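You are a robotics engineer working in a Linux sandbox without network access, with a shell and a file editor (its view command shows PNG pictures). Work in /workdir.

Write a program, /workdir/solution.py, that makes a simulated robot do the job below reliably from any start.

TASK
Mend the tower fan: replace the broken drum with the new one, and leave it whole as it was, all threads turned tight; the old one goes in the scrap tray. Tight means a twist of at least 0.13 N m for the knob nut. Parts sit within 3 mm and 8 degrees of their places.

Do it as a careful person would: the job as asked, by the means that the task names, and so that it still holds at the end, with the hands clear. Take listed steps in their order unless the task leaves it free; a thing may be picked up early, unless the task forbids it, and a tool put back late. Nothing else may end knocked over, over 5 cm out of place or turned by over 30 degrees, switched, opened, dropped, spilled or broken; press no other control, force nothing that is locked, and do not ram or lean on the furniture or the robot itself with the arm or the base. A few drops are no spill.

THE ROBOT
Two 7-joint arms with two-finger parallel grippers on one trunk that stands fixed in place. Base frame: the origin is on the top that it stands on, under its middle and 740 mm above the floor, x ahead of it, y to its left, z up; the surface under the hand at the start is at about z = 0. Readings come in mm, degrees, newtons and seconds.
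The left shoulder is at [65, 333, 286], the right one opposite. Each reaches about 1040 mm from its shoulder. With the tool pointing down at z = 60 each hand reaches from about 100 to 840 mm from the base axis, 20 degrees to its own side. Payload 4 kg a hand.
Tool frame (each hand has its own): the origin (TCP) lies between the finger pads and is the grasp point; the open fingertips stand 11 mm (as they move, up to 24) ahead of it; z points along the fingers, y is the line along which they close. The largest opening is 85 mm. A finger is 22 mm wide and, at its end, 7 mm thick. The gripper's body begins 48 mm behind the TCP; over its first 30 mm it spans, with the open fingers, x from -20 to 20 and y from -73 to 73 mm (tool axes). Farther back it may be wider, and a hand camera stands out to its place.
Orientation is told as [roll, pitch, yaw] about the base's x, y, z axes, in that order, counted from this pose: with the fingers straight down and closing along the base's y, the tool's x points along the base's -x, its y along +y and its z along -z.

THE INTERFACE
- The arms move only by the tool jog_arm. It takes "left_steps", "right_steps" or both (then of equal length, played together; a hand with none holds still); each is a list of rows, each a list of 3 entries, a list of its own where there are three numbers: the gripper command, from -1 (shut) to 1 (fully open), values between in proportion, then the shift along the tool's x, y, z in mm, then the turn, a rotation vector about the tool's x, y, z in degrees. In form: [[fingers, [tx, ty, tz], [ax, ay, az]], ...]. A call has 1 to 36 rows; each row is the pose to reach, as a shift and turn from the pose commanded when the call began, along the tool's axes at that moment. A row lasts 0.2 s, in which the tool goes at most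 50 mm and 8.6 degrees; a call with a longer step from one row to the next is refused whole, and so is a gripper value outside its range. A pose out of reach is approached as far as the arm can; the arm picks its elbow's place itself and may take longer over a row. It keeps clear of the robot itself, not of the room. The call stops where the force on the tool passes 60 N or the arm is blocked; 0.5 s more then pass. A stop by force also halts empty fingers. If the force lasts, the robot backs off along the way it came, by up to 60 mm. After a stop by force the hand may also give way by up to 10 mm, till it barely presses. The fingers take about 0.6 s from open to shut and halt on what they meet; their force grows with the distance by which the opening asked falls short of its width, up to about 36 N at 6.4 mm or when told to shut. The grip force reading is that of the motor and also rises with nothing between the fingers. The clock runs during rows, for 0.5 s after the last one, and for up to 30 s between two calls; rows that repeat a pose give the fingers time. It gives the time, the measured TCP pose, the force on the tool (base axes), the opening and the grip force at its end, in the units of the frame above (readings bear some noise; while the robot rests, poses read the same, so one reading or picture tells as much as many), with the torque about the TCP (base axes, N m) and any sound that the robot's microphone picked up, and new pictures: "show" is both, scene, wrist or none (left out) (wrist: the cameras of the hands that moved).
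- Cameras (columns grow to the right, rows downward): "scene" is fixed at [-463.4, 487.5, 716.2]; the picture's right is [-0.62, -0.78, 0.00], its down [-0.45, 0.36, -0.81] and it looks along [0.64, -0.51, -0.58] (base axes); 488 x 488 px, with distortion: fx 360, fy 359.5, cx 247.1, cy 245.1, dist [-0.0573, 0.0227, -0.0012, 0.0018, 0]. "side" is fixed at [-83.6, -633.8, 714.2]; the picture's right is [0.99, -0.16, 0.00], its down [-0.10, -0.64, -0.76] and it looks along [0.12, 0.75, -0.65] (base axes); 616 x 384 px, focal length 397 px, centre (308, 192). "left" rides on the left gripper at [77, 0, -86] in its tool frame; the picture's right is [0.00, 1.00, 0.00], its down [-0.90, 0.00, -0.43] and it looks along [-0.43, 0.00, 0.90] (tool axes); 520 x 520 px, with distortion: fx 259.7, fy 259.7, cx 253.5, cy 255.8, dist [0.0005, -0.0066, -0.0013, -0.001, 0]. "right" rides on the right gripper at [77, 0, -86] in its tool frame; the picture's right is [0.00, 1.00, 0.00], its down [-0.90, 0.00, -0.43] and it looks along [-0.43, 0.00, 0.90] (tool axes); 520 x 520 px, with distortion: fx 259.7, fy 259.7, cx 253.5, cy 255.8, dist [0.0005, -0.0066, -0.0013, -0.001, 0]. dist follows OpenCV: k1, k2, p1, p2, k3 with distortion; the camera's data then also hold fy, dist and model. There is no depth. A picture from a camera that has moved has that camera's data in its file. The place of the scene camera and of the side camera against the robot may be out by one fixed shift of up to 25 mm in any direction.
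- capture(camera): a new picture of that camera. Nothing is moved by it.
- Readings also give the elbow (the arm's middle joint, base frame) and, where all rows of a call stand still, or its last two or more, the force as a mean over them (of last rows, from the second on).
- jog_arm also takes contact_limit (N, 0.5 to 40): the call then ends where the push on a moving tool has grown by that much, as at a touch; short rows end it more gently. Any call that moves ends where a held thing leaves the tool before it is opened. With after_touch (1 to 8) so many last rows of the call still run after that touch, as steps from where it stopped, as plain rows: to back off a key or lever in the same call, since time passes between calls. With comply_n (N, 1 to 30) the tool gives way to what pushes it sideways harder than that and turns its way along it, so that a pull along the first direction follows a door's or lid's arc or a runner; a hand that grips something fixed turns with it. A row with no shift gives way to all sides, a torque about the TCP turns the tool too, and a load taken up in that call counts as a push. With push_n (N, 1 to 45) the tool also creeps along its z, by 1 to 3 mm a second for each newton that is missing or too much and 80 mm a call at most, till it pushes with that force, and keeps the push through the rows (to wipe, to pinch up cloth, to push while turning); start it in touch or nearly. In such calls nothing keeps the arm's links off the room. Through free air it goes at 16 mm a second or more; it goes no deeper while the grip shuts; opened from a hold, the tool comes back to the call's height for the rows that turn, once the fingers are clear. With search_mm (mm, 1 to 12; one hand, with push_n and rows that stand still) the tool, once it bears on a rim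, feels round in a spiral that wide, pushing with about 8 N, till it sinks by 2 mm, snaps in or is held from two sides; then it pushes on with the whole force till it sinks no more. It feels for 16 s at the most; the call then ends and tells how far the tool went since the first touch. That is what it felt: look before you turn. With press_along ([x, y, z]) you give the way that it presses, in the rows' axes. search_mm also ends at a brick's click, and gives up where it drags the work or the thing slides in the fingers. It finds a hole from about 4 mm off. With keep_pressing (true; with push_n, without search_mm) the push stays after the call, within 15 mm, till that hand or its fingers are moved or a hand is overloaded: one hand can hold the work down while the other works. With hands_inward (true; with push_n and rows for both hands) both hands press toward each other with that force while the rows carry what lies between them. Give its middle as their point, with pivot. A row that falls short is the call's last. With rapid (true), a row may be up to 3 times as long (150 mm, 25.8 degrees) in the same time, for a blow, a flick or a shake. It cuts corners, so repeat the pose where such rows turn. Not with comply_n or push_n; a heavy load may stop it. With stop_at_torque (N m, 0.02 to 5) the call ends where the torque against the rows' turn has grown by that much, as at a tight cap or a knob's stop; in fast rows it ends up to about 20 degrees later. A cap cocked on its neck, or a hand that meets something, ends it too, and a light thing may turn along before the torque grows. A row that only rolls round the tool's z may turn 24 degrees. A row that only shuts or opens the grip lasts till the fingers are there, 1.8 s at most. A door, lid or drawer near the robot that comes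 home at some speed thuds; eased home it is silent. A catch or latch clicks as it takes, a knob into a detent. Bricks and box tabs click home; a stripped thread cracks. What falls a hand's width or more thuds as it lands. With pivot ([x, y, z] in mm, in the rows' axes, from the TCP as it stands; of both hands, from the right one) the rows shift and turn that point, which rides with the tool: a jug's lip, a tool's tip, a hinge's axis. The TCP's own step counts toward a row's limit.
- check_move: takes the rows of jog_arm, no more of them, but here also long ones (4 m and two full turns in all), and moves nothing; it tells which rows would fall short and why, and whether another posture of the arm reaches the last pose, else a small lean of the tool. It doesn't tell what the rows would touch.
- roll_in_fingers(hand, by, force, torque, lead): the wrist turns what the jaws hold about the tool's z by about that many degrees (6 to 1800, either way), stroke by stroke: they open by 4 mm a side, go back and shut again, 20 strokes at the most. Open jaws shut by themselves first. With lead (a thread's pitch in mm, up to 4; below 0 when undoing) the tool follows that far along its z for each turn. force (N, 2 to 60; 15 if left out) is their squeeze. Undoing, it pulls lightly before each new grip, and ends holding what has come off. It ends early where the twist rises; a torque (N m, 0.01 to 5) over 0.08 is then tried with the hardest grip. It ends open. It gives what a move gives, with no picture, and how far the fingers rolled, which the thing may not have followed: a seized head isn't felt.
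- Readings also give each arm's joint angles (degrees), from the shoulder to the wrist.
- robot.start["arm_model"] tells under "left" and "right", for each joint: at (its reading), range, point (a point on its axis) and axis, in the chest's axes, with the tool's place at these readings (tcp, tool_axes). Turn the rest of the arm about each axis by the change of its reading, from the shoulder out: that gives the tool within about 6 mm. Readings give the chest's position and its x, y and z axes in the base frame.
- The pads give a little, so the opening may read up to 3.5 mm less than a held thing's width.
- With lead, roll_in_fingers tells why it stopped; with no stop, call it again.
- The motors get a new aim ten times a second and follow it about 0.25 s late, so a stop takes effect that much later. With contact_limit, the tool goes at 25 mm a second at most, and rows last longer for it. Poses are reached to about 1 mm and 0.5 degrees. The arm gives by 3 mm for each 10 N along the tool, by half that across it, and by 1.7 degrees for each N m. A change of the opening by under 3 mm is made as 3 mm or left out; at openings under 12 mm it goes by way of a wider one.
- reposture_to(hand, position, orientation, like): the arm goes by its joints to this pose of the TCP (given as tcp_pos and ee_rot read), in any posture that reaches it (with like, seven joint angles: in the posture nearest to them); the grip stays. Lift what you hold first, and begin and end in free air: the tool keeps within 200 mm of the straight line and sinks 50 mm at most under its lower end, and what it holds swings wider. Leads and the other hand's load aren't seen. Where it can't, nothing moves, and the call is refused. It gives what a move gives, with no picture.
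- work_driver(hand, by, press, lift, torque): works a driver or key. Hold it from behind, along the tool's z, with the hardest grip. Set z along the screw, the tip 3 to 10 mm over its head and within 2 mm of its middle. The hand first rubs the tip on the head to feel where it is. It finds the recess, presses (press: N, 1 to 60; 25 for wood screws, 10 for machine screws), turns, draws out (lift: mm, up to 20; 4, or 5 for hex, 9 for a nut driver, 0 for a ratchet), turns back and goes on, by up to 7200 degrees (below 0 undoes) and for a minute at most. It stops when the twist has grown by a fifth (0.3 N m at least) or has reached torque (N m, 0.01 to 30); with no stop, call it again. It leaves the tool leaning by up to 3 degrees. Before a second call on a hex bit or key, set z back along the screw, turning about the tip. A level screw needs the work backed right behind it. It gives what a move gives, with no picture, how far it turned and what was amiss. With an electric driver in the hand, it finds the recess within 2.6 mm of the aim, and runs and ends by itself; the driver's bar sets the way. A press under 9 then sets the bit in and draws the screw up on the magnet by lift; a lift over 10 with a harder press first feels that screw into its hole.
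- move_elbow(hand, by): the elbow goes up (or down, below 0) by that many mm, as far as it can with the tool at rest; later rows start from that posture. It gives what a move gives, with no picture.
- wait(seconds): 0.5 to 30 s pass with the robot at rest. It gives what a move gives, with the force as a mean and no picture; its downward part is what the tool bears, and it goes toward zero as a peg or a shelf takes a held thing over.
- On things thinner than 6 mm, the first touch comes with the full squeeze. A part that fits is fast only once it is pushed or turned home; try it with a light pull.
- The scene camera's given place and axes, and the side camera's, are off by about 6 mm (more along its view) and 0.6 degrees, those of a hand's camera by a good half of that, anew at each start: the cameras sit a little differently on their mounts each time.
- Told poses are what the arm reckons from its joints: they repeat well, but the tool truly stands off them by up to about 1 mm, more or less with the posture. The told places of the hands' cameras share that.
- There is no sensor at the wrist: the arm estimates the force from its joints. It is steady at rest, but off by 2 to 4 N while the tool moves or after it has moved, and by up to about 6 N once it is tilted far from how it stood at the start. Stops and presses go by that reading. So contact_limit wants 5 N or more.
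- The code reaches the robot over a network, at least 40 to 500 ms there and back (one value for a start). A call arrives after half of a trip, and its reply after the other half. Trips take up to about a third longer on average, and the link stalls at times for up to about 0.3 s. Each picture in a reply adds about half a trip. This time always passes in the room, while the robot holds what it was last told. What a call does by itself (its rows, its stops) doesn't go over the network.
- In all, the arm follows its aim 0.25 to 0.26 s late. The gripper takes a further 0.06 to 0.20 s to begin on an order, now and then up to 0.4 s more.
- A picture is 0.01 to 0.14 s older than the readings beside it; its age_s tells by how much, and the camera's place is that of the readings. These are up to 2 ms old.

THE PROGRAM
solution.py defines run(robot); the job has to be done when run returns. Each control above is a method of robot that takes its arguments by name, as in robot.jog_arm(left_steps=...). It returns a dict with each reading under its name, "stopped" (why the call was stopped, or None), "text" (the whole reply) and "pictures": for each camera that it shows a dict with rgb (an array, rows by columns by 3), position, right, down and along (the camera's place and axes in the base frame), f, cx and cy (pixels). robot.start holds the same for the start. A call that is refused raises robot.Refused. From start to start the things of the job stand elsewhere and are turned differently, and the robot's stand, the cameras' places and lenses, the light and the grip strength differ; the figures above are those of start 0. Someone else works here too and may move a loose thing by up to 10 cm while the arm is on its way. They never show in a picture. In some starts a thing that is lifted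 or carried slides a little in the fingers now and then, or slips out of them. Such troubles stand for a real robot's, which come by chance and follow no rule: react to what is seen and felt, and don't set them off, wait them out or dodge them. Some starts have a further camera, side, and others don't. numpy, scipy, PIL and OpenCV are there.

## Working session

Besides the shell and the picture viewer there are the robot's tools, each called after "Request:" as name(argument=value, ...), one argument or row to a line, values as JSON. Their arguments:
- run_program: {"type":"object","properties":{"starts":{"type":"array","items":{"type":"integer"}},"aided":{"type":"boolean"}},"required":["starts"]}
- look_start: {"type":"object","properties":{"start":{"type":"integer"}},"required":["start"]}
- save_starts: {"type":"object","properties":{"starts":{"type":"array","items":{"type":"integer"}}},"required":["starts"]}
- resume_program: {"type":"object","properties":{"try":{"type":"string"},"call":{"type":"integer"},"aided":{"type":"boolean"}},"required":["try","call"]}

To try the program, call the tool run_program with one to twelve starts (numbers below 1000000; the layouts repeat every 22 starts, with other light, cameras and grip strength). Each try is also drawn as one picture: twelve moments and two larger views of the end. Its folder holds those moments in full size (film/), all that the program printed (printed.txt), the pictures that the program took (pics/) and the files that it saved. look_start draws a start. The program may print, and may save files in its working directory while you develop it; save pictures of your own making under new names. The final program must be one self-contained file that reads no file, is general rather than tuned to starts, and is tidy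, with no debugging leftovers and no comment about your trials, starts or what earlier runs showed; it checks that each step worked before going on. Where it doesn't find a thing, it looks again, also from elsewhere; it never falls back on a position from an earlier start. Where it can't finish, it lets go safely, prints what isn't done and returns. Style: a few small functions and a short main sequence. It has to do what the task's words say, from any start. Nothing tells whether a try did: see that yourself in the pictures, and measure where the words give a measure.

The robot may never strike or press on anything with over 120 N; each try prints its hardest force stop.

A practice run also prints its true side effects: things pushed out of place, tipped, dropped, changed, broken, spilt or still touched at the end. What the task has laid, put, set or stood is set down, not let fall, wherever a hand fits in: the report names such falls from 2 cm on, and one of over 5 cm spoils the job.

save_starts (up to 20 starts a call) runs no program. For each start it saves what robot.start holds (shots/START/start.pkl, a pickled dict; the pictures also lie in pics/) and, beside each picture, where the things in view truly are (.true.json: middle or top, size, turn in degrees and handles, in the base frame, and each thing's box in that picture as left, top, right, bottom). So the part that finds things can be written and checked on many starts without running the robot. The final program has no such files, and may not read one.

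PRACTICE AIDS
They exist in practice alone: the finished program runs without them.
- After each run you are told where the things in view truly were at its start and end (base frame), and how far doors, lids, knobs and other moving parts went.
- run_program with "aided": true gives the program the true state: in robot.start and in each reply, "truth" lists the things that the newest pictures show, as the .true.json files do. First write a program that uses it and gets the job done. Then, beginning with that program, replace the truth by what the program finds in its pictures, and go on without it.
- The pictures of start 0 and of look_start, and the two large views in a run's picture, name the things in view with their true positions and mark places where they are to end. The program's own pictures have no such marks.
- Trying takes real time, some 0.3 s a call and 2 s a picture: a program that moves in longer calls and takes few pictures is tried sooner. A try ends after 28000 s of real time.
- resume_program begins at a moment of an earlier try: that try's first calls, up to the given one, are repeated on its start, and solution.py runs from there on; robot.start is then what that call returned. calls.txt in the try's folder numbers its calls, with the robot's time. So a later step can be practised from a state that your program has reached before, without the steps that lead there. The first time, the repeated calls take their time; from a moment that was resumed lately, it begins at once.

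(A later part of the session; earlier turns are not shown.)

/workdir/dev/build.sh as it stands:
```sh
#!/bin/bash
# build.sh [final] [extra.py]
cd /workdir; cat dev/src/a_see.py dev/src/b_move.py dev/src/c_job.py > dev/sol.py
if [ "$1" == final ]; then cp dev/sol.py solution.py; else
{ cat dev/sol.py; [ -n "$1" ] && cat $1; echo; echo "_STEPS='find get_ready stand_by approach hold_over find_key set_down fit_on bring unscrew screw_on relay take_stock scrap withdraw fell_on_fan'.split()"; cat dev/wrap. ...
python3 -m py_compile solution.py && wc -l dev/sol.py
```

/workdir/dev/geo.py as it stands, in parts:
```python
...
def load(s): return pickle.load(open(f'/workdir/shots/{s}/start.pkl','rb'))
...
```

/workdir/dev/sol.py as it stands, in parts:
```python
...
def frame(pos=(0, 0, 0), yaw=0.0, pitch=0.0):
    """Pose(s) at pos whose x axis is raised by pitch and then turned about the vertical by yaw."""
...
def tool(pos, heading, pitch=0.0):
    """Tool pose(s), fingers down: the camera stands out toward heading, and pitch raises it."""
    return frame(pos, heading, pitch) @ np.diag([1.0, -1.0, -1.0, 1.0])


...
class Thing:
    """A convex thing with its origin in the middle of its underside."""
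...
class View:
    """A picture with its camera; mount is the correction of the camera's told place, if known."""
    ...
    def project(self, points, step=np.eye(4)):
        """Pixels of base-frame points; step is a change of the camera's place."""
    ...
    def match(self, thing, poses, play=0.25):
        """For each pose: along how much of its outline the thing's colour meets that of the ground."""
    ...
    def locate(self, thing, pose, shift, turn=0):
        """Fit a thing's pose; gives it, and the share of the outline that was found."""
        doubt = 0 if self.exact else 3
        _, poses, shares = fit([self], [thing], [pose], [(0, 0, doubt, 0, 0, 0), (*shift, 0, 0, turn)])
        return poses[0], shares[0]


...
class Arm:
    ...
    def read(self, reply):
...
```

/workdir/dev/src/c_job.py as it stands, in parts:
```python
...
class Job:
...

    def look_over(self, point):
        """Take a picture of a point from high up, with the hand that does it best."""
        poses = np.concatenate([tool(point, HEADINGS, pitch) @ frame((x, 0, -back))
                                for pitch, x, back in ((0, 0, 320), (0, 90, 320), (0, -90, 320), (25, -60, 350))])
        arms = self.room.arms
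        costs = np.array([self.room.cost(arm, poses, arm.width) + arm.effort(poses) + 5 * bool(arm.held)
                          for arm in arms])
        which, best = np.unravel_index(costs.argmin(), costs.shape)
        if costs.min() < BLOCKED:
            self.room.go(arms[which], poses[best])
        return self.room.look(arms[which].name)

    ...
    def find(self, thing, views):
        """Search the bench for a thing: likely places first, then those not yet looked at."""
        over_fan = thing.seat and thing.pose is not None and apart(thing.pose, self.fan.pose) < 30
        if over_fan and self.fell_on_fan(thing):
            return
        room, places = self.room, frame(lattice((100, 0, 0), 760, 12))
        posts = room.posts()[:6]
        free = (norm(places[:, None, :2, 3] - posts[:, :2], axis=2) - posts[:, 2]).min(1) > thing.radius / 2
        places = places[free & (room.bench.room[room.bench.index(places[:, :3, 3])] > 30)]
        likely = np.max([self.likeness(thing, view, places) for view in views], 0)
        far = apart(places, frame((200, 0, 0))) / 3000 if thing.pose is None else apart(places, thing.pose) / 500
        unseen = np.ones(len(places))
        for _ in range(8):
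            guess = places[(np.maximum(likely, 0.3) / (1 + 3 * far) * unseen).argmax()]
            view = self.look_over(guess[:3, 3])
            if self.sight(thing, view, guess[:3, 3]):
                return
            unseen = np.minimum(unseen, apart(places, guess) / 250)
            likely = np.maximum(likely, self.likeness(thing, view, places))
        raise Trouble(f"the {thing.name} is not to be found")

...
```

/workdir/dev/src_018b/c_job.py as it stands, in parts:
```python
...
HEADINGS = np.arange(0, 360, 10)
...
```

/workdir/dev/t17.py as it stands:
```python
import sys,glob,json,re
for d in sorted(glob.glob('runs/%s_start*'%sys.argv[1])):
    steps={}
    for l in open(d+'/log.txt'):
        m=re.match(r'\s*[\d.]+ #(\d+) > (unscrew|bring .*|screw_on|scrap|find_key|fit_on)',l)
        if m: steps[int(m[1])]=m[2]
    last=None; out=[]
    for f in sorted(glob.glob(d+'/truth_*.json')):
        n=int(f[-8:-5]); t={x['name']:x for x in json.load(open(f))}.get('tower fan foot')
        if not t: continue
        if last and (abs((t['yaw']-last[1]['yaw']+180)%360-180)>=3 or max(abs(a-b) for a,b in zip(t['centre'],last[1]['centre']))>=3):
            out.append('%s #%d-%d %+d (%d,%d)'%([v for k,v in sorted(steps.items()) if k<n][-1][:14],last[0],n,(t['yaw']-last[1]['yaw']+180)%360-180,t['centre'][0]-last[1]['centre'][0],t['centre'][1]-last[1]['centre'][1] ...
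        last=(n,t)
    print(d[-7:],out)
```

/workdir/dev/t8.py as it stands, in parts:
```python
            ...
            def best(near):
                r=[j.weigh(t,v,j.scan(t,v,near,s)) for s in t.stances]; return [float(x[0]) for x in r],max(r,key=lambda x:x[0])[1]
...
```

```bash
cd /workdir && for s in 105 90 86 1007 104 55 99 108; do echo == $s; grep "YAW" runs/031_start$s/log.txt | cut -c1-140; done; grep -n "TROUBLE" runs/031_start1007/log.txt runs/031_start86/log.txt
```

```text
== 105
 470.4 #263 YAW before undone 1824 fan -97.0 [228.0, 73.0] knob -30.0 twist -0.02 base -0.04 z 170.8
 484.8 #277 YAW after False undone 1796 fan -97.0 [228.0, 73.0] knob -57.0 twist 0.05 base -0.04 z 170.7
 574.6 #303 YAW before undone 485 fan -99.0 [229.0, 72.0] knob 77.0 twist -0.03 base -0.01 z 166.7
 590.9 #317 YAW after False undone 457 fan -99.0 [229.0, 72.0] knob 50.0 twist -0.05 base 0.00 z 166.6
 619.9 #326 YAW before undone -10 fan -101.0 [228.0, 73.0] knob -58.0 twist 0.17 base 0.01 z 164.8
 635.2 #339 YAW after True undone -34 fan -101.0 [228.0, 73.0] knob -72.0 twist 0.06 base 0.03 z 163.2
 638.1 #342 YAW nip undone -53 fan -101.0 [228.0, 73.0] knob -86.0 twist 0.56 base 0.03 z 161.7
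== 90
 576.6 #304 YAW before undone -9 fan 118.0 [64.0, 146.0] knob 130.0 twist 0.06 base 0.12 z 165.4
 589.7 #318 YAW after True undone -37 fan 118.0 [64.0, 146.0] knob 112.0 twist 0.27 base 0.11 z 164.1
 592.4 #321 YAW nip undone -57 fan 118.0 [63.0, 146.0] knob 107.0 twist 0.33 base 0.11 z 161.6
== 86
 604.1 #309 YAW before undone -9 fan -19.0 [104.0, 170.0] knob 9.0 twist 0.14 base -0.06 z 165.1
 613.6 #319 YAW after True undone -20 fan -19.0 [104.0, 170.0] knob 3.0 twist 0.22 base -0.05 z 164.0
 616.2 #322 YAW nip undone -40 fan -19.0 [104.0, 170.0] knob -13.0 twist 0.46 base -0.05 z 161.7
== 1007
 807.0 #402 YAW before undone 930 fan -95.0 [226.0, 73.0] knob 154.0 twist -0.02 base 0.22 z 167.7
 824.1 #416 YAW after False undone 903 fan -95.0 [226.0, 74.0] knob 127.0 twist -0.05 base 0.19 z 167.3
 893.5 #437 YAW before undone -10 fan -95.0 [227.0, 74.0] knob -65.0 twist 0.07 base 0.20 z 165.2
 905.2 #447 YAW after True undone -21 fan -95.0 [227.0, 74.0] knob -76.0 twist 0.26 base 0.19 z 166.1
 908.8 #450 YAW nip undone -40 fan -95.0 [227.0, 74.0] knob -90.0 twist 0.56 base 0.19 z 161.5
== 104
 542.9 #276 YAW before undone -9 fan -101.0 [216.0, 76.0] knob -92.0 twist 0.33 base 0.08 z 165.5
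 554.5 #289 YAW after True undone -33 fan -101.0 [216.0, 76.0] knob -110.0 twist 0.29 base 0.09 z 164.9
 557.1 #292 YAW nip undone -53 fan -101.0 [216.0, 76.0] knob -116.0 twist 0.37 base 0.09 z 161.8
== 55
 508.6 #276 YAW before undone 1279 fan -34.0 [87.0, -91.0] knob 166.0 twist 0.06 base 0.03 z 168.9
 524.2 #290 YAW after False undone 1251 fan -35.0 [86.0, -91.0] knob 137.0 twist -0.03 base 0.02 z 168.8
 608.7 #317 YAW before undone -10 fan -36.0 [88.0, -92.0] knob -46.0 twist 0.15 base 0.11 z 165.8
 621.0 #328 YAW after True undone -25 fan -37.0 [88.0, -91.0] knob -61.0 twist 0.31 base 0.13 z 165.7
 623.8 #331 YAW nip undone -45 fan -37.0 [88.0, -91.0] knob -70.0 twist 0.51 base 0.13 z 162.8
== 99
 558.5 #271 YAW before undone 1277 fan -29.0 [87.0, -93.0] knob 161.0 twist 0.19 base -0.08 z 169.3
 575.9 #285 YAW after False undone 1249 fan -29.0 [87.0, -92.0] knob 133.0 twist 0.19 base -0.07 z 169.0
 617.1 #299 YAW before undone 615 fan -29.0 [87.0, -92.0] knob -140.0 twist 0.19 base -0.10 z 167.0
 633.4 #313 YAW after False undone 587 fan -29.0 [87.0, -92.0] knob -167.0 twist -0.16 base -0.10 z 167.3
 636.7 #315 YAW before undone 554 fan -29.0 [87.0, -92.0] knob 160.0 twist 0.12 base -0.10 z 167.2
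 653.4 #329 YAW after False undone 526 fan -29.0 [87.0, -91.0] knob 132.0 twist -0.02 base -0.08 z 167.7
 688.6 #339 YAW before undone -10 fan -29.0 [87.0, -92.0] knob -41.0 twist 0.05 base -0.08 z 164.8
 705.7 #351 YAW after True undone -29 fan -30.0 [87.0, -92.0] knob -60.0 twist 0.33 base -0.09 z 165.2
 709.1 #354 YAW nip undone -49 fan -30.0 [88.0, -92.0] knob -70.0 twist 0.47 base -0.09 z 161.5
== 108
 806.6 #426 YAW before undone -10 fan -18.0 [104.0, 173.0] knob -158.0 twist 0.10 base 0.08 z 164.8
 822.8 #440 YAW after False undone -37 fan -19.0 [104.0, 173.0] knob -180.0 twist 0.19 base 0.07 z 164.5
 822.8 #441 YAW before undone -37 fan -19.0 [104.0, 173.0] knob -180.0 twist 0.19 base 0.07 z 164.5
 836.3 #452 YAW after True undone -53 fan -19.0 [104.0, 172.0] knob 179.0 twist 0.16 base 0.06 z 163.4
 839.8 #455 YAW nip undone -72 fan -19.0 [104.0, 172.0] knob 171.0 twist 0.59 base 0.06 z 162.1
runs/031_start1007/log.txt:313: 396.2 #177 ! TROUBLE in approach the right hand finds no way
runs/031_start1007/log.txt:463: 526.8 #254 ! TROUBLE in hold_over the knob nut has slipped out of the fingers
runs/031_start1007/log.txt:519: 572.5 #283 ! TROUBLE in find the knob nut is not to be found
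runs/031_start1007/log.txt:576: 623.4 #313 ! TROUBLE in find the knob nut is not to be found
runs/031_start86/log.txt:363: 389.2 #203 ! TROUBLE in approach the sleeve isn't where it was
```

```bash
cd /workdir && sed -n 455,640p runs/031_start1007/log.txt | grep -vE "route|jog_|capture|move r" | cut -c1-170
```

```text
 520.7 #251    fit [('knob nut', '[224.5, 226.1, 0.0] y0.0 t0.0', 0.75)] 
 520.7 #251 = hold knob nut [224.5, 226.1, -0.0] y0.0 t0.0 inhand [-0.3, 0.2, 27.6] y-140.3 t0.2 TRUE [225.0, 226.0] z0.0 y-58.0 t0 cpu 0.1
 523.6 #252 > hold_over right on_fan
 526.8 #254 ! TROUBLE in hold_over the knob nut has slipped out of the fingers
 528.0 #255 > take_stock
 528.0 #259 > find knob nut 
 534.1 #262    fit [('knob nut', '[216.3, 162.6, 0.0] y0.0 t0.0', 0.29)] 
 534.1 #262 = weigh knob nut 0.00 cpu 0.1
 534.1 #262 = sight knob nut False [211.8, 134.6, 190.2] y-0.6 t11.3 TRUE [214.0, 160.0] z0.0 y-61.0 t0 cpu 0.1
 540.2 #265    fit [('knob nut', '[88.1, 340.6, 0.0] y0.0 t0.0', 0.18)] 
 540.2 #265 = weigh knob nut 0.00 cpu 0.1
 540.2 #265 = sight knob nut False [211.8, 134.6, 190.2] y-0.6 t11.3 TRUE [214.0, 160.0] z0.0 y-61.0 t0 cpu 0.1
 545.7 #268    fit [('knob nut', '[-35.9, 19.9, 0.0] y0.0 t0.0', 0.29)] 
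 545.7 #268 = weigh knob nut 0.00 cpu 0.1
 545.7 #268 = sight knob nut False [211.8, 134.6, 190.2] y-0.6 t11.3 TRUE [214.0, 160.0] z0.0 y-61.0 t0 cpu 0.1
 550.1 #271    fit [('knob nut', '[328.6, -138.0, 0.0] y0.0 t0.0', 0.19)] 
 550.1 #271 = weigh knob nut 0.00 cpu 0.1
 550.1 #271 = sight knob nut False [211.8, 134.6, 190.2] y-0.6 t11.3 TRUE [214.0, 160.0] z0.0 y-61.0 t0 cpu 0.1
 554.1 #274    fit [('knob nut', '[381.0, 428.8, 0.0] y0.0 t0.0', 0.11)] dz0.2
 554.1 #274 = weigh knob nut 0.00 cpu 0.1
 554.1 #274 = sight knob nut False [211.8, 134.6, 190.2] y-0.6 t11.3 TRUE [214.0, 160.0] z0.0 y-61.0 t0 cpu 0.1
 560.3 #277    fit [('knob nut', '[353.5, 111.4, 0.0] y0.0 t0.0', 0.19)] 
 560.3 #277 = weigh knob nut 0.00 cpu 0.1
 560.3 #277 = sight knob nut False [211.8, 134.6, 190.2] y-0.6 t11.3 TRUE [214.0, 160.0] z0.0 y-61.0 t0 cpu 0.2
 566.0 #280    fit [('knob nut', '[86.4, 345.3, 0.0] y0.0 t0.0', 0.11)] 
 566.0 #280 = weigh knob nut 0.00 cpu 0.2
 566.0 #280 = sight knob nut False [211.8, 134.6, 190.2] y-0.6 t11.3 TRUE [214.0, 160.0] z0.0 y-61.0 t0 cpu 0.2
 572.5 #283    fit [('knob nut', '[619.4, -204.9, 0.0] y0.0 t0.0', 0.23)] 
 572.5 #283 = weigh knob nut 0.00 cpu 0.1
 572.5 #283 = sight knob nut False [211.8, 134.6, 190.2] y-0.6 t11.3 TRUE [214.0, 160.0] z0.0 y-61.0 t0 cpu 0.1
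 572.5 #283 ! TROUBLE in find the knob nut is not to be found
 572.5 #283 > take_stock
 572.5 #287 > find knob nut 
 581.5 #290    fit [('knob nut', '[216.2, 159.1, 0.0] y0.0 t0.0', 0.34)] 
 581.5 #290 = weigh knob nut 0.00 cpu 0.1
 581.5 #290 = sight knob nut False [211.8, 134.6, 190.2] y-0.6 t11.3 TRUE [214.0, 160.0] z0.0 y-61.0 t0 cpu 0.1
 588.8 #294    fit [('knob nut', '[34.8, 36.6, 0.0] y0.0 t0.0', 0.15)] 
 588.8 #294 = weigh knob nut 0.00 cpu 0.1
 588.8 #294 = sight knob nut False [211.8, 134.6, 190.2] y-0.6 t11.3 TRUE [214.0, 160.0] z0.0 y-61.0 t0 cpu 0.1
 594.9 #297    fit [('knob nut', '[515.9, -8.4, 0.0] y0.0 t0.0', 0.28)] 
 594.9 #297 = weigh knob nut 0.00 cpu 0.1
 594.9 #297 = sight knob nut False [211.8, 134.6, 190.2] y-0.6 t11.3 TRUE [214.0, 160.0] z0.0 y-61.0 t0 cpu 0.1
 599.6 #300    fit [('knob nut', '[45.1, -14.1, 0.0] y0.0 t0.0', 0.1)] 
 599.6 #300 = weigh knob nut 0.00 cpu 0.2
 599.6 #300 = sight knob nut False [211.8, 134.6, 190.2] y-0.6 t11.3 TRUE [214.0, 160.0] z0.0 y-61.0 t0 cpu 0.2
 605.5 #303    fit [('knob nut', '[386.1, 193.2, 0.0] y0.0 t0.0', 0.18)] dz-0.1
 605.5 #303 = weigh knob nut 0.00 cpu 0.1
 605.5 #303 = sight knob nut False [211.8, 134.6, 190.2] y-0.6 t11.3 TRUE [214.0, 160.0] z0.0 y-61.0 t0 cpu 0.1
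 611.0 #306    fit [('knob nut', '[95.1, 321.1, 0.0] y0.0 t0.0', 0.02)] 
 611.0 #306 = weigh knob nut 0.00 cpu 0.1
 611.0 #306 = sight knob nut False [211.8, 134.6, 190.2] y-0.6 t11.3 TRUE [214.0, 160.0] z0.0 y-61.0 t0 cpu 0.1
 615.6 #309    fit [('knob nut', '[90.2, 333.7, 0.0] y0.0 t0.0', 0.12)] 
 615.6 #309 = weigh knob nut 0.00 cpu 0.1
 615.6 #309 = sight knob nut False [211.8, 134.6, 190.2] y-0.6 t11.3 TRUE [214.0, 160.0] z0.0 y-61.0 t0 cpu 0.1
 623.4 #313    fit [('knob nut', '[144.5, -255.8, 0.0] y0.0 t0.0', 0.09)] 
 623.4 #313 = weigh knob nut 0.00 cpu 0.0
 623.4 #313 = sight knob nut False [211.8, 134.6, 190.2] y-0.6 t11.3 TRUE [214.0, 160.0] z0.0 y-61.0 t0 cpu 0.1
 623.4 #313 ! TROUBLE in find the knob nut is not to be found
 623.4 #313 > take_stock
 623.4 #317 > find knob nut 
 632.5 #321    fit [('knob nut', '[214.4, 157.6, 0.0] y0.0 t0.0', 0.27)] 
 632.5 #321 = weigh knob nut 0.00 cpu 0.1
 632.5 #321 = sight knob nut False [211.8, 134.6, 190.2] y-0.6 t11.3 TRUE [214.0, 160.0] z0.0 y-61.0 t0 cpu 0.1
 640.0 #324    fit [('knob nut', '[-25.3, -103.1, 0.0] y0.0 t0.0', 0.29)] 
 640.0 #324 = weigh knob nut 0.00 cpu 0.0
 640.0 #324 = sight knob nut False [211.8, 134.6, 190.2] y-0.6 t11.3 TRUE [214.0, 160.0] z0.0 y-61.0 t0 cpu 0.1
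 645.4 #327    fit [('knob nut', '[76.0, 299.0, 0.0] y0.0 t0.0', 0.0)] 
 645.4 #327 = weigh knob nut 0.00 cpu 0.1
 645.4 #327 = sight knob nut False [211.8, 134.6, 190.2] y-0.6 t11.3 TRUE [214.0, 160.0] z0.0 y-61.0 t0 cpu 0.1
 649.3 #330    fit [('knob nut', '[452.3, -109.9, 0.0] y0.0 t0.0', 0.17)] 
 649.3 #330 = weigh knob nut 0.00 cpu 0.1
 649.3 #330 = sight knob nut False [211.8, 134.6, 190.2] y-0.6 t11.3 TRUE [214.0, 160.0] z0.0 y-61.0 t0 cpu 0.1
 653.2 #333    fit [('knob nut', '[439.2, 421.8, 0.0] y0.0 t0.0', 0.09)] dz0.2
 653.2 #333 = weigh knob nut 0.00 cpu 0.1
 653.2 #333 = sight knob nut False [211.8, 134.6, 190.2] y-0.6 t11.3 TRUE [214.0, 160.0] z0.0 y-61.0 t0 cpu 0.1
 657.5 #336    fit [('knob nut', '[509.0, 275.0, 0.0] y0.0 t0.0', 0.0)] 
 657.5 #336 = weigh knob nut 0.00 cpu 0.0
 657.5 #336 = sight knob nut False [211.8, 134.6, 190.2] y-0.6 t11.3 TRUE [214.0, 160.0] z0.0 y-61.0 t0 cpu 0.0
 662.6 #339    fit [('knob nut', '[212.9, 161.0, 0.0] y0.0 t0.0', 0.48)] 
 662.6 #339 = weigh knob nut 0.48 cpu 0.0
 662.6 #339 = sight knob nut True [212.9, 161.0, 0.0] y0.0 t0.0 TRUE [214.0, 160.0] z0.0 y-61.0 t0 cpu 0.1
 662.6 #339 > screw_on
 662.6 #339 > bring knob nut on_fan
 662.6 #339 = plan knob nut cost inf None None cpu 0.0
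 662.6 #339 > relay knob nut on_fan
 662.6 #339 = plan knob nut cost 5.0 right [0.0, 0.0, 28.0] y110.0 t12.0 cpu 0.6
 662.6 #339 > approach right knob nut 
 667.5 #342    fit [('knob nut', '[213.9, 160.8, 0.0] y0.0 t0.0', 0.62)] 
 667.5 #342 = weigh knob nut 0.72 cpu 0.1
 667.5 #342 = sight knob nut True [213.9, 160.8, 0.0] y0.0 t0.0 TRUE [214.0, 160.0] z0.0 y-61.0 t0 cpu 0.1
```

```bash
cd /workdir && grep -E "^ *[0-9.]+ #[0-9]+ >" runs/031_start108/log.txt | grep -vE "approach|hold_over|stand_by" | cut -c1-100; python3 dev/t17.py 031
```

```text
   0.0 #0 > get_ready left
   0.0 #0 > get_ready right
   0.0 #0 > take_stock 
   0.0 #0 > find scrap tray 
   6.2 #3 > find new drum 
  11.6 #6 > find fan 
  51.1 #22 > unscrew
 313.4 #154 > set_down right 
 320.8 #159 > bring top plate on_bench
 348.0 #174 > set_down right 
 355.3 #179 > bring sleeve on_bench
 380.5 #192 > set_down right 
 387.8 #197 > scrap
 387.8 #197 > bring broken drum in_tray
 387.8 #197 > relay broken drum in_tray
 412.3 #210 > set_down right 
 444.6 #231 > set_down right 
 451.9 #236 > bring new drum on_fan
 471.4 #249 > fit_on right 
 483.5 #255 > bring sleeve on_fan
 504.3 #268 > fit_on right 
 518.5 #276 > bring top plate on_fan
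 541.9 #291 > fit_on right 
 550.3 #297 > screw_on
 550.3 #297 > bring knob nut on_fan
 569.6 #310 > fit_on right 
 844.1 #459 > scrap
 849.1 #462 > withdraw
art1007 []
tart104 ['unscrew #30-82 +4 (1,-1)']
tart105 []
tart108 []
start55 ['unscrew #32-85 -3 (1,1)']
start86 ['fit_on #322-326 -1 (1,-3)']
start90 ['unscrew #33-86 +5 (0,-1)', 'fit_on #255-304 -4 (1,0)']
start99 []
```

```bash
cd /workdir && ls runs/031_start1007/pics | sed -n 60,125p | tr '\n' ' '; grep -n "" runs/031_start1007/calls.txt | sed -n 258,264p | cut -c1-160; sed -n 60,400p dev/src/a_see.py
```

```text
173_right.png 177_right.json 177_right.png 183_right.json 183_right.png 186_right.json 186_right.png 190_right.json 190_right.png 192_right.json 192_right.png 198_right.json 198_right.png 203_right.json 203_right.png 216_right.json 216_right.png 221_right.json 221_right.png 223_right.json 223_right.png 227_right.json 227_right.png 236_right.json 236_right.png 239_right.json 239_right.png 243_right.json 243_right.png 245_right.json 245_right.png 250_right.json 250_right.png 258_right.json 258_right.png 261_right.json 261_right.png 266_right.json 266_right.png 268_right.json 268_right.png 272_right.json 272_right.png 280_right.json 280_right.png 284_right.json 284_right.png 289_right.json 289_right.png 291_right.json 291_right.png 296_scene.json 296_scene.png 297_right.json 297_right.png 298_left.json 298_left.png 299_side.json 299_side.png 302_right.json 302_right.png 305_right.json 305_right.png 308_right.json 308_right.png 311_right.json 258:258 529.4 s capture
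259:259 529.9 s capture
260:260 532.5 s check_move
261:261 534.1 s jog_arm
262:262 534.4 s capture
263:263 536.5 s check_move
264:264 540.2 s jog_arm
    pose[:3, :3] = Rotation.from_rotvec(step[3:], degrees=True).as_matrix()
    return pose


def raised(pose, height):
    return frame((0, 0, height)) @ pose


def carried(pose, points):
    """Points given in the frame of the pose(s), in the base frame."""
    return points @ np.swapaxes(pose[..., :3, :3], -1, -2) + pose[..., None, :3, 3]


def bearing(vector):
    return np.degrees(np.arctan2(vector[..., 1], vector[..., 0]))


def wrap(angle):
    return (angle + 180) % 360 - 180


def apart(a, b):
    """How far apart two poses are, seen from above."""
    return norm(a[..., :2, 3] - b[..., :2, 3], axis=-1)


def lattice(centre, reach, step):
    """Points on a level grid round centre."""
    line = np.arange(-(reach // step), reach // step + 1) * step
    x, y = (v.ravel() for v in np.meshgrid(line, line))
    return (np.c_[x, y, 0 * x] + centre)[np.hypot(x, y) <= reach]


def lathe(profile, box=(0, 0)):
    """Points on rings of (radius, height); box moves the four quarters apart to a rounded box."""
    a = np.radians(np.arange(3.75, 360, 7.5))
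    rim = np.c_[np.cos(a), np.sin(a)]
    return np.vstack([np.c_[r * rim + np.sign(rim) * box, 0 * a + z] for r, z in profile])


class Thing:
    """A convex thing with its origin in the middle of its underside."""

    def __init__(self, name, colour, profile, box=(0, 0), bore=None, seat=None, grip=None, body=None):
        self.name = name
        self.colour, self.body = colour, body or colour     # the colour of its edges, and of all of it
        self.points = lathe(profile, box)
        self.radius, self.height = norm(self.points[:, :2], axis=1).max(), self.points[:, 2].max()
        self.round, self.oblong, self.tall = not any(box), box[0] != box[1], self.height > 40
        self.play = 0.25 if self.round else 0.1             # how near its outline colours are sampled
        self.bore = bore and lathe([(bore, self.height)])   # the rim of the hole in its top
        self.seat = seat                                    # its height in the fan
        self.grip = grip                                    # the TCP's height over its origin
        self.stances = [frame()] + [frame((self.height / 2, 0, self.radius), pitch=90)] * int(self.tall)
        self.pose, self.lost = None, True

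    def lies(self):
        return self.pose[2, 2] < 0.5

    def grasps(self, pitch):
        """Tool poses all round the thing, in its own frame."""
        if self.lies():
            share = 0.62 if abs(pitch) <= 90 else 0.38
            return tool((0, 0, share * self.height), HEADINGS, pitch) @ frame((0, 0, -12))
        return tool((0, 0, self.grip + abs(pitch) / (-15 if self.tall else 25)), HEADINGS, pitch)

    def put(self, pose):
        """Note a pose that was seen; of those that look alike, the one nearest to the last."""
        if self.pose is not None:
            alike = pose @ frame(yaw=np.arange(0, 360, 1 if self.round else 180 if self.oblong else 90))
            if pose[2, 2] < 0.5:
                alike = np.array([pose, pose @ tool((0, 0, self.height), 0)])
            pose = alike[norm((alike - self.pose) * (1, 1, 0, 1), axis=(1, 2)).argmin()]
        self.pose, self.lost = pose, False


# ---------------------------------------------------------------- pictures

def colour_masks(rgb):
    """Colour classes, judged against the green of the bench so that the light doesn't matter."""
    rgb = rgb + 4
    r, g, b = np.moveaxis(rgb, -1, 0)
    greenish = (g > 1.25 * r) & (g > 1.03 * b) & (g > 25)
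    bench = np.median(rgb[greenish], 0) if greenish.mean() > 0.02 else np.float32([52, 96, 76])
    r, light, b = np.moveaxis(np.log(rgb / bench), -1, 0)
    red = r - light
    blue = b - light - red / 2
    hue = np.degrees(np.arctan2(blue, red - 0.55))      # the same for a colour and its highlights
    grey = (red > 0.33) & (red < 0.95) & (abs(blue) < 0.2)
    masks = {"green": (red < 0.33) & (abs(blue) < 0.11),
             "white": grey & (light > -0.25), "dark": grey & (light < 0.15),
             "teal": (blue > 0.12) & (hue > 147), "blue": (blue > 0.2) & (hue > 105) & (hue < 147),
             "red": (red > 0.95) & (hue > -52), "brown": (blue < -0.22) & (hue < -52)}
    masks["grey and teal"] = grey | masks["teal"]
    return {name: mask.astype(np.float32) for name, mask in masks.items()}


class View:
    """A picture with its camera; mount is the correction of the camera's told place, if known."""

    def __init__(self, picture, mount=None):
        self.picture, self.exact = picture, mount is not None
        self.rgb = cv2.GaussianBlur(np.float32(picture["rgb"]), (0, 0), 0.85)
        self.masks = colour_masks(self.rgb)
        told = frame(picture["position"])
        told[:3, :3] = np.c_[picture["right"], picture["down"], picture["along"]]
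        self.camera = told @ mount if self.exact else told

    def project(self, points, step=np.eye(4)):
        """Pixels of base-frame points; step is a change of the camera's place."""
        p, to_camera = self.picture, inv(self.camera @ step)
        seen = points @ to_camera[:3, :3].T + to_camera[:3, 3]
        x, y = np.moveaxis(np.clip(seen[..., :2] / np.maximum(seen[..., 2:], 1), -1.6, 1.6), -1, 0)
        k1, k2, p1, p2, k3 = p.get("dist", np.zeros(5))
        r2 = x * x + y * y
        gain = 1 + r2 * (k1 + r2 * (k2 + r2 * k3))
        u = x * gain + 2 * p1 * x * y + p2 * (r2 + 2 * x * x)
        v = y * gain + 2 * p2 * x * y + p1 * (r2 + 2 * y * y)
        return np.stack([p["f"] * u + p["cx"], p.get("fy", p["f"]) * v + p["cy"]], -1)

    def shows(self, colour, pixels):
        """How far each pixel of a table of pixels has the colour (0 outside the picture)."""
        return cv2.remap(self.masks[colour], np.float32(pixels), None, cv2.INTER_LINEAR)

    def match(self, thing, poses, play=0.25):
        """For each pose: along how much of its outline the thing's colour meets that of the ground."""
        pixels = self.project(carried(poses, thing.points[::3]))
        middle = (pixels.max(1, keepdims=True) + pixels.min(1, keepdims=True)) / 2
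        a = np.radians(np.arange(10, 370, 45))
        corners = (pixels @ np.array([np.cos(a), np.sin(a)])).argmax(1)
        rim = np.take_along_axis(pixels, corners[..., None], 1) - middle
        rim = np.concatenate([rim, (rim + np.roll(rim, 1, 1)) / 2], 1)
        inside, outside = middle + (1 - play) * rim, middle + (1 + play) * rim
        ground = self.shows("green", outside) + self.shows("red", outside) * (thing.colour != "red")
        if poses[0, 2, 3] > 100:        # on top of the fan any other colour will do
            ground = 1 - self.shows(thing.colour, outside)
        return (self.shows(thing.body, inside) * ground).mean(1)

    def edges(self, points, colour, pose, reach, hole, step):
        """Seek the outline of the points within reach pixels of where the pose puts it.

        Gives the outline's points, and its normals and pixels, where an edge was found.
        """
        pixels = self.project(carried(pose, points), step)
        hull = cv2.convexHull(np.float32(pixels), returnPoints=False)[:, 0]
        hull = np.r_[hull, hull[0]]
        run = np.r_[0, np.cumsum(norm(np.diff(pixels[hull], axis=0), axis=1))]
        stops = np.linspace(0, run[-1], int(np.clip(run[-1], 20, OUTLINE)), endpoint=False)
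        points = np.stack([np.interp(stops, run, c) for c in points[hull].T], 1)
        at = self.project(carried(pose, points), step)
        normal = (np.roll(at, -1, 0) - np.roll(at, 1, 0))[:, ::-1] * ((-1, 1) if hole else (1, -1))
        normal /= norm(normal, axis=1, keepdims=True) + 1e-9
        steps = np.arange(-reach - 2.5, reach + 2.6, 0.5)
        lines = np.float32(at[:, None] + steps[:, None] * normal[:, None])
        rgb = cv2.remap(self.rgb, lines, None, cv2.INTER_CUBIC, borderMode=cv2.BORDER_REPLICATE)
        change = rgb[:, :-4] - rgb[:, 4:]
        contrast = np.maximum(change.mean(2), 0) if hole else norm(change, axis=2)
        before, here, after = contrast[:, 2:-4], contrast[:, 3:-3], contrast[:, 4:-2]
        own = self.shows(colour, lines)
        score = here * (here > before) * (here >= after) * own[:, :-10] * (1 - 0.7 * own[:, 10:])
        best = np.arange(len(at)), score.argmax(1)
        fine = (before - after)[best] / np.minimum((before - 2 * here + after)[best], -1e-3) / 4
        at = at + (steps[5:-5][best[1]] + fine)[:, None] * normal
        found = score[best] > 5
        return points[found], normal[found], at[found]

    def locate(self, thing, pose, shift, turn=0):
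        """Fit a thing's pose; gives it, and the share of the outline that was found."""
        doubt = 0 if self.exact else 3
        _, poses, shares = fit([self], [thing], [pose], [(0, 0, doubt, 0, 0, 0), (*shift, 0, 0, turn)])
        return poses[0], shares[0]


def fit(views, things, poses, slack):
    """Fit the cameras' common mount and the things' poses to the things' outlines.

    slack holds, for the mount and then for each thing, its play in three shifts and three turns.
    Gives the mount, the poses and, for each thing, the share of its outline that was found.
    """
    slack = np.array(slack, float)
    outlines = [(i, t.points, False) for i, t in enumerate(things)]
    outlines += [(i, t.bore, True) for i, t in enumerate(things) if t.bore is not None]

    def unpack(x):
        steps = np.zeros(slack.shape)
        steps[slack > 0] = x * slack[slack > 0]
        return nudge(steps[0]), [frame(pose[:3, 3]) @ nudge(step) @ frame(-pose[:3, 3]) @ pose
                                 for pose, step in zip(poses, steps[1:])]

    def misses(x):
        mount, now = unpack(x)
        return [(normal * (view.project(carried(now[i], points), mount) - at)).sum(1)
                for i, view, points, normal, at in found]

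    x = np.zeros((slack > 0).sum())
    for reach in (12, 6, 3, 2):
        mount, now = unpack(x)
        found = [(i, view, *view.edges(points, things[i].colour, now[i], reach, hole, mount))
                 for i, points, hole in outlines if reach < 12 or not hole for view in views]
        x = least_squares(lambda x: np.concatenate(misses(x) + [x]), x, bounds=(-2.5, 2.5),
                          loss="cauchy", f_scale=reach / 4, max_nfev=15).x
    shares = np.reshape([(abs(m) < 1).sum() / OUTLINE for m in misses(x)], (len(outlines), -1))
    return (*unpack(x), shares.mean(1)[:len(things)])
```

```bash
cd /workdir && cat > dev/t26.py <<'E'
import sys,json,glob,numpy as np,cv2
sys.path.insert(0,'dev'); import sol
from PIL import Image
d='runs/031_start1007/pics/'
out=[]
for f in sorted(glob.glob(d+'3*_right.png'))[:30]:
    j=json.load(open(f[:-4]+'.json')); j['rgb']=np.array(Image.open(f).convert('RGB'))
    if 'f' not in j: print(j.keys())
    v=sol.View(j); u=v.project(np.array([[214,160,8.]]))[0]
    if 40<u[0]<480 and 40<u[1]<480:
        x,y=int(u[0]),int(u[1]); c=j['rgb'][y-40:y+40,x-40:x+40]; m=np.dstack([v.masks[k][y-40:y+40,x-40:x+40]*255 for k in('dark','green','teal')]).astype(np.uint8)
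        k=sol.Thing("knob nut", "dark", [(15.6, 0), (15.6, 15.5), (14.2, 17)], seat=138, grip=27.5)
        p,s=v.locate(k,sol.frame((214,160,0)),(8,8,0)); print(f[-13:],u.round(),np.round(j['position']),p[:2,3].round(1),round(s,2),v.match(k,p[None]).round(2))
        out.append(cv2.resize(np.vstack([c,m]),None,fx=2.5,fy=2.5,interpolation=cv2.INTER_NEAREST))
Image.fromarray(np.hstack(out[:7])).save('/tmp/k.png')
E
python3 dev/t26.py
```

```text
302_right.png [260. 209.] [137.  83. 406.] [220.  161.9] 0.29 [1.]
305_right.png [249. 237.] [233. 142. 401.] [212.9 155.5] 0.37 [0.77]
308_right.png [271. 326.] [110. 114. 402.] [211.7 162.4] 0.28 [0.37]
311_right.png [319. 123.] [164.  84. 406.] [212.9 156.7] 0.48 [0.96]
318_right.png [207. 284.] [289. 120. 402.] [211.1 159.6] 0.42 [0.61]
321_right.png [214. 344.] [196. 310. 401.] [203.2 178.2] 0.14 [0.02]
331_right.png [263. 186.] [142. 183. 405.] [216.6 155.7] 0.34 [1.]
335_right.png [296. 328.] [170.  37. 401.] [196.8 166.4] 0.18 [0.04]
338_right.png [393. 165.] [243. -43. 406.] [219.  155.5] 0.19 [0.21]
341_right.png [344. 167.] [258. -24. 402.] [213.7 157. ] 0.28 [0.56]
348_right.png [277. 303.] [134. 180. 402.] [214.6 159.1] 0.19 [0.31]
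351_right.png [281. 272.] [178. 194. 402.] [213.2 156.4] 0.3 [0.69]
355_right.png [127. 338.] [146. -62. 402.] [213.6 164.3] 0.44 [0.67]
357_right.png [127. 338.] [146. -62. 402.] [213.7 164.3] 0.45 [0.66]
363_right.png [248. 244.] [265.  -0. 405.] [215.9 161.6] 0.26 [0.62]
366_right.png [265.  60.] [160.  98. 406.] [210.4 160.2] 0.52 [1.]
369_right.png [335. 284.] [ 98.  97. 402.] [213.5 157.5] 0.49 [1.]
372_right.png [295.  49.] [232.  56. 405.] [212.8 156.6] 0.56 [0.9]
378_right.png [ 93. 167.] [431.  -9. 402.] [209.5 158.3] 0.53 [0.95]
382_right.png [342. 199.] [ 50. 144. 406.] [213.  158.1] 0.47 [0.95]
385_right.png [254. 245.] [176. 263. 164.] [213.2 158.1] 0.64 [1.]
389_right.png [253. 300.] [182. 249.  96.] [213.2 159.2] 0.71 [0.85]
391_right.png [253. 300.] [182. 249.  96.] [213.5 158.8] 0.59 [0.57]
395_right.png [230. 284.] [208. 292. 146.] [213.3 155.1] 0.06 [0.28]
```

View /tmp/k.png

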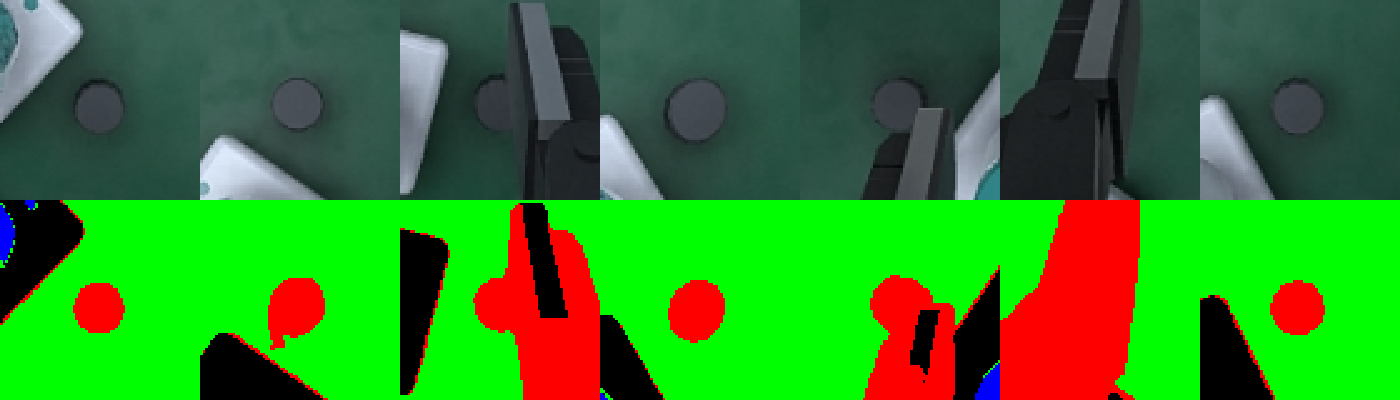

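```bash
cd /workdir && python3 - <<'E'
def sub(f,a,b):
    s=open(f).read(); assert s.count(a)==1,(f,a,s.count(a)); open(f,'w').write(s.replace(a,b))
C='dev/src/c_job.py'
sub(C,'''    def look_over(self, point):
        """Take a picture of a point from high up, with the hand that does it best."""
        poses = np.concatenate([tool(point, HEADINGS, pitch) @ frame((x, 0, -back))
                                for pitch, x, back in ((0, 0, 320), (0, 90, 320), (0, -90, 320), (25, -60, 350))])
''','''    def look_over(self, point, height=320):
        """Take a picture of a point from high up, with the hand that does it best."""
        poses = np.concatenate([tool(point, HEADINGS, pitch) @ frame((x, 0, -height - back))
                                for pitch, x, back in ((0, 0, 0), (0, 90, 0), (0, -90, 0), (25, -60, 30))])
''')
sub(C,"            view = self.look_over(guess[:3, 3])\n","            view = self.look_over(guess[:3, 3], 210 if thing is self.knob else 320)\n")
E
cat dev/x_drop2.py
```

```text
# practice only: the whole job, letting go of one part once in mid-carry
_jog = Arm.jog; _D = {}
def _dropjog(self, rows, **o):
    if not _D:
        rng = np.random.default_rng(int(abs(self.robot.start["right_tcp_pos"][0] * 10 + self.robot.start["left_tcp_pos"][1] * 10)))
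        _D.update(rng=rng, name=rng.choice(["sleeve"] * 5 + ["broken drum", "new drum"] * 2 + ["top plate", "knob nut"]), skip=0, done=False)
        _D["skip"] = rng.integers(2) * (_D["name"] in ("sleeve", "top plate", "knob nut"))
    if not _D["done"] and self.held and self.held.name == _D["name"] and not o and len(rows) > 3 and norm(rows[-1][1][:2]) > 60:
        _D["skip"] -= 1
        if _D["skip"] < 0:
            _D["done"] = True; k = _D["rng"].integers(1, len(rows) - 1); part = self.held; self.held = None
            rows = rows[:k] + [[(2 * part.radius + 5) / 42.5 - 1, r[1], r[2]] for r in rows[k:k + 2]]
            print("drop", part.name, (self.aim @ nudge(np.r_[rows[k][1], rows[k][2]]) @ self.in_hand)[:3, 3].round())
            _jog(self, rows); self.held = part; rows = [self.row()]
    return _jog(self, rows, **o)
Arm.jog = _dropjog
```

```bash
cd /workdir && sed -e 's/name=rng.choice(\[.*\]), skip=0/name="knob nut", skip=0/' dev/x_drop2.py > dev/x_drop3.py && grep -n "_D.update" dev/x_drop3.py && dev/build.sh dev/x_drop3.py
```

```text
8:        _D.update(rng=rng, name="knob nut", skip=0, done=False)
1234 dev/sol.py
```

Request:
run_program(
  starts=[91,93,95,97,100,102],
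  aided=true,
)

```text
start 91: the program ran to its end; ended at 812 s after 387 calls; force stops 0; side effects: none; picture: runs/032_start91/film.png
truly, at the start (base frame, mm): tower fan foot middle [233.0, -200.0, 74.0], turned -23.0 degrees; drum middle [49.0, -152.0, 45.0], turned 145.0 degrees; louvre sleeve middle [233.0, -200.0, 75.0], turned -23.0 degrees; top plate middle [233.0, -200.0, 131.0], turned -23.0 degrees; knob nut middle [233.0, -200.0, 147.0], turned -23.0 degrees; broken drum middle [233.0, -200.0, 76.0], turned -23.0 degrees; scrap tray top [363.0, -390.0, 4.0], turned 171.0 degrees; tower fan leaflet middle [395.0, -86.0, 133.0], turned -49.0 degrees; scrap tray middle [363.0, -390.0, 14.0], turned 171.0 degrees; blower drum carton middle [721.0, -297.0, 55.0], turned -43.0 degrees
truly, at the end (base frame, mm): tower fan foot middle [235.0, -199.0, 74.0], turned -22.0 degrees; drum middle [235.0, -199.0, 76.0], turned 164.0 degrees; louvre sleeve middle [235.0, -199.0, 75.0], turned -22.0 degrees; top plate middle [235.0, -199.0, 131.0], turned -21.0 degrees; knob nut middle [235.0, -199.0, 147.0], turned -32.0 degrees; broken drum middle [363.0, -388.0, 49.0], turned -169.0 degrees; scrap tray top [363.0, -390.0, 4.0], turned 171.0 degrees; tower fan leaflet middle [395.0, -86.0, 133.0], turned -49.0 degrees
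drop knob nut [ 138. -125.  108.]
Trouble: the knob nut has slipped out of the fingers

start 93: the program ran to its end; ended at 692 s after 343 calls; force stops 0; side effects: none; picture: runs/032_start93/film.png
truly, at the start (base frame, mm): tower fan foot middle [201.0, 175.0, 74.0], turned -93.0 degrees; drum middle [201.0, 31.0, 45.0], turned 112.0 degrees; louvre sleeve middle [201.0, 175.0, 75.0], turned -93.0 degrees; top plate middle [201.0, 175.0, 131.0], turned -93.0 degrees; knob nut middle [201.0, 175.0, 147.0], turned -93.0 degrees; broken drum middle [201.0, 175.0, 76.0], turned -93.0 degrees; scrap tray top [154.0, -174.0, 4.0], turned -104.0 degrees; tower fan leaflet middle [432.0, 186.0, 133.0], turned -71.0 degrees
truly, at the end (base frame, mm): tower fan foot middle [202.0, 176.0, 74.0], turned -92.0 degrees; louvre sleeve middle [202.0, 176.0, 75.0], turned -92.0 degrees; top plate middle [202.0, 176.0, 131.0], turned -66.0 degrees; knob nut middle [202.0, 176.0, 147.0], turned -127.0 degrees; broken drum middle [155.0, -175.0, 49.0], turned -163.0 degrees; scrap tray top [154.0, -174.0, 4.0], turned -104.0 degrees; blower drum carton middle [500.0, -320.0, 55.0], turned -88.0 degrees
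drop knob nut [120. 157. 131.]
Trouble: the knob nut has slipped out of the fingers

start 95: the program ran to its end; ended at 727 s after 429 calls; force stops 0; side effects: none; picture: runs/032_start95/film.png
truly, at the start (base frame, mm): tower fan foot middle [119.0, -187.0, 74.0], turned -62.0 degrees; drum middle [215.0, -336.0, 45.0], turned 79.0 degrees; louvre sleeve middle [119.0, -187.0, 75.0], turned -62.0 degrees; top plate middle [119.0, -187.0, 131.0], turned -62.0 degrees; knob nut middle [119.0, -187.0, 147.0], turned -62.0 degrees; broken drum middle [119.0, -187.0, 76.0], turned -62.0 degrees; scrap tray top [169.0, -607.0, 4.0], turned -91.0 degrees; tower fan leaflet middle [450.0, -350.0, 133.0], turned -84.0 degrees; blower drum carton middle [500.0, -720.0, 55.0], turned -88.0 degrees
truly, at the end (base frame, mm): tower fan foot middle [117.0, -187.0, 74.0], turned -69.0 degrees; drum middle [117.0, -188.0, 76.0], turned 80.0 degrees; louvre sleeve middle [117.0, -187.0, 75.0], turned -68.0 degrees; top plate middle [117.0, -188.0, 131.0], turned 55.0 degrees; knob nut middle [117.0, -187.0, 147.0], turned 136.0 degrees; broken drum middle [169.0, -604.0, 49.0], turned 169.0 degrees; scrap tray top [169.0, -607.0, 4.0], turned -91.0 degrees; scrap tray middle [169.0, -607.0, 14.0], turned -91.0 degrees; blower drum carton middle [500.0, -720.0, 55.0], turned -88.0 degrees; tower fan leaflet middle [450.0, -350.0, 133.0], turned -84.0 degrees
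drop knob nut [ 212. -129.  104.]
Trouble: the knob nut has slipped out of the fingers

start 97: the program ran to its end; ended at 233 s after 110 calls; force stops 0; side effects: none; picture: runs/032_start97/film.png
truly, at the start (base frame, mm): tower fan foot middle [145.0, 55.0, 74.0], turned 73.0 degrees; drum middle [147.0, 165.0, 45.0], turned -61.0 degrees; louvre sleeve middle [145.0, 55.0, 75.0], turned 73.0 degrees; top plate middle [145.0, 55.0, 131.0], turned 73.0 degrees; knob nut middle [145.0, 55.0, 147.0], turned 73.0 degrees; scrap tray top [0.0, 172.0, 4.0], turned -87.0 degrees
truly, at the end (base frame, mm): tower fan foot middle [145.0, 55.0, 74.0], turned 75.0 degrees; drum middle [147.0, 165.0, 45.0], turned -61.0 degrees; louvre sleeve middle [145.0, 55.0, 75.0], turned 75.0 degrees; top plate middle [145.0, 55.0, 131.0], turned 75.0 degrees; knob nut middle [179.0, 121.0, 9.0], turned 108.0 degrees; scrap tray top [0.0, 172.0, 4.0], turned -87.0 degrees; scrap tray middle [0.0, 172.0, 14.0], turned -87.0 degrees; tower fan leaflet middle [-192.0, 16.0, 133.0], turned 92.0 degrees
drop knob nut [179. 119. 168.]
Trouble: the knob nut has slipped out of the fingers
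Trouble: no hand can bring the knob nut to its place
Trouble: no hand can bring the knob nut to its place
Trouble: no hand can bring the knob nut to its place
Trouble: no hand can bring the knob nut to its place
Trouble: no hand can bring the knob nut to its place
Not done: take off the knob nut, take off the top plate, take off the sleeve, scrap the broken drum, put on the new drum, put back the sleeve, put back the top plate, screw the knob nut tight, check the scrap tray

start 100: the program ran to its end; ended at 718 s after 424 calls; force stops 0; side effects: none; picture: runs/032_start100/film.png
truly, at the start (base frame, mm): tower fan foot middle [202.0, 230.0, 74.0], turned -88.0 degrees; drum middle [91.0, 241.0, 45.0], turned -2.0 degrees; louvre sleeve middle [202.0, 230.0, 75.0], turned -88.0 degrees; top plate middle [202.0, 230.0, 131.0], turned -88.0 degrees; knob nut middle [202.0, 230.0, 147.0], turned -88.0 degrees; broken drum middle [202.0, 230.0, 76.0], turned -88.0 degrees; scrap tray top [181.0, -162.0, 4.0], turned -87.0 degrees; tower fan leaflet middle [464.0, 138.0, 133.0], turned -83.0 degrees
truly, at the end (base frame, mm): tower fan foot middle [202.0, 230.0, 74.0], turned -87.0 degrees; drum middle [202.0, 230.0, 76.0], turned -18.0 degrees; louvre sleeve middle [202.0, 230.0, 75.0], turned -86.0 degrees; top plate middle [202.0, 231.0, 131.0], turned -50.0 degrees; knob nut middle [202.0, 230.0, 147.0], turned -147.0 degrees; broken drum middle [191.0, -138.0, 49.0], turned -77.0 degrees; scrap tray top [181.0, -162.0, 4.0], turned -87.0 degrees; scrap tray middle [181.0, -162.0, 14.0], turned -87.0 degrees
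drop knob nut [190. 185. 175.]
Trouble: the knob nut has slipped out of the fingers

start 102: the program ran to its end; ended at 756 s after 416 calls; force stops 0; side effects: none; picture: runs/032_start102/film.png
truly, at the start (base frame, mm): tower fan foot middle [218.0, -180.0, 74.0], turned -155.0 degrees; drum middle [184.0, -336.0, 45.0], turned -39.0 degrees; louvre sleeve middle [218.0, -180.0, 75.0], turned -155.0 degrees; top plate middle [218.0, -180.0, 131.0], turned -155.0 degrees; knob nut middle [218.0, -180.0, 147.0], turned -155.0 degrees; broken drum middle [218.0, -180.0, 76.0], turned -155.0 degrees; scrap tray top [146.0, -603.0, 4.0], turned -61.0 degrees; tower fan leaflet middle [420.0, -341.0, 133.0], turned -87.0 degrees
truly, at the end (base frame, mm): tower fan foot middle [218.0, -182.0, 74.0], turned -159.0 degrees; drum middle [219.0, -182.0, 76.0], turned -38.0 degrees; louvre sleeve middle [218.0, -182.0, 75.0], turned -158.0 degrees; top plate middle [218.0, -182.0, 131.0], turned -83.0 degrees; knob nut middle [218.0, -182.0, 147.0], turned -167.0 degrees; broken drum middle [146.0, -606.0, 49.0], turned 63.0 degrees; scrap tray top [146.0, -603.0, 4.0], turned -61.0 degrees; scrap tray middle [146.0, -603.0, 14.0], turned -61.0 degrees; tower fan leaflet middle [420.0, -341.0, 133.0], turned -87.0 degrees
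drop knob nut [ 120. -174.  134.]
Trouble: the knob nut has slipped out of the fingers
Trouble: the broken drum has slipped out of the fingers
Trouble: the left hand finds no way
```

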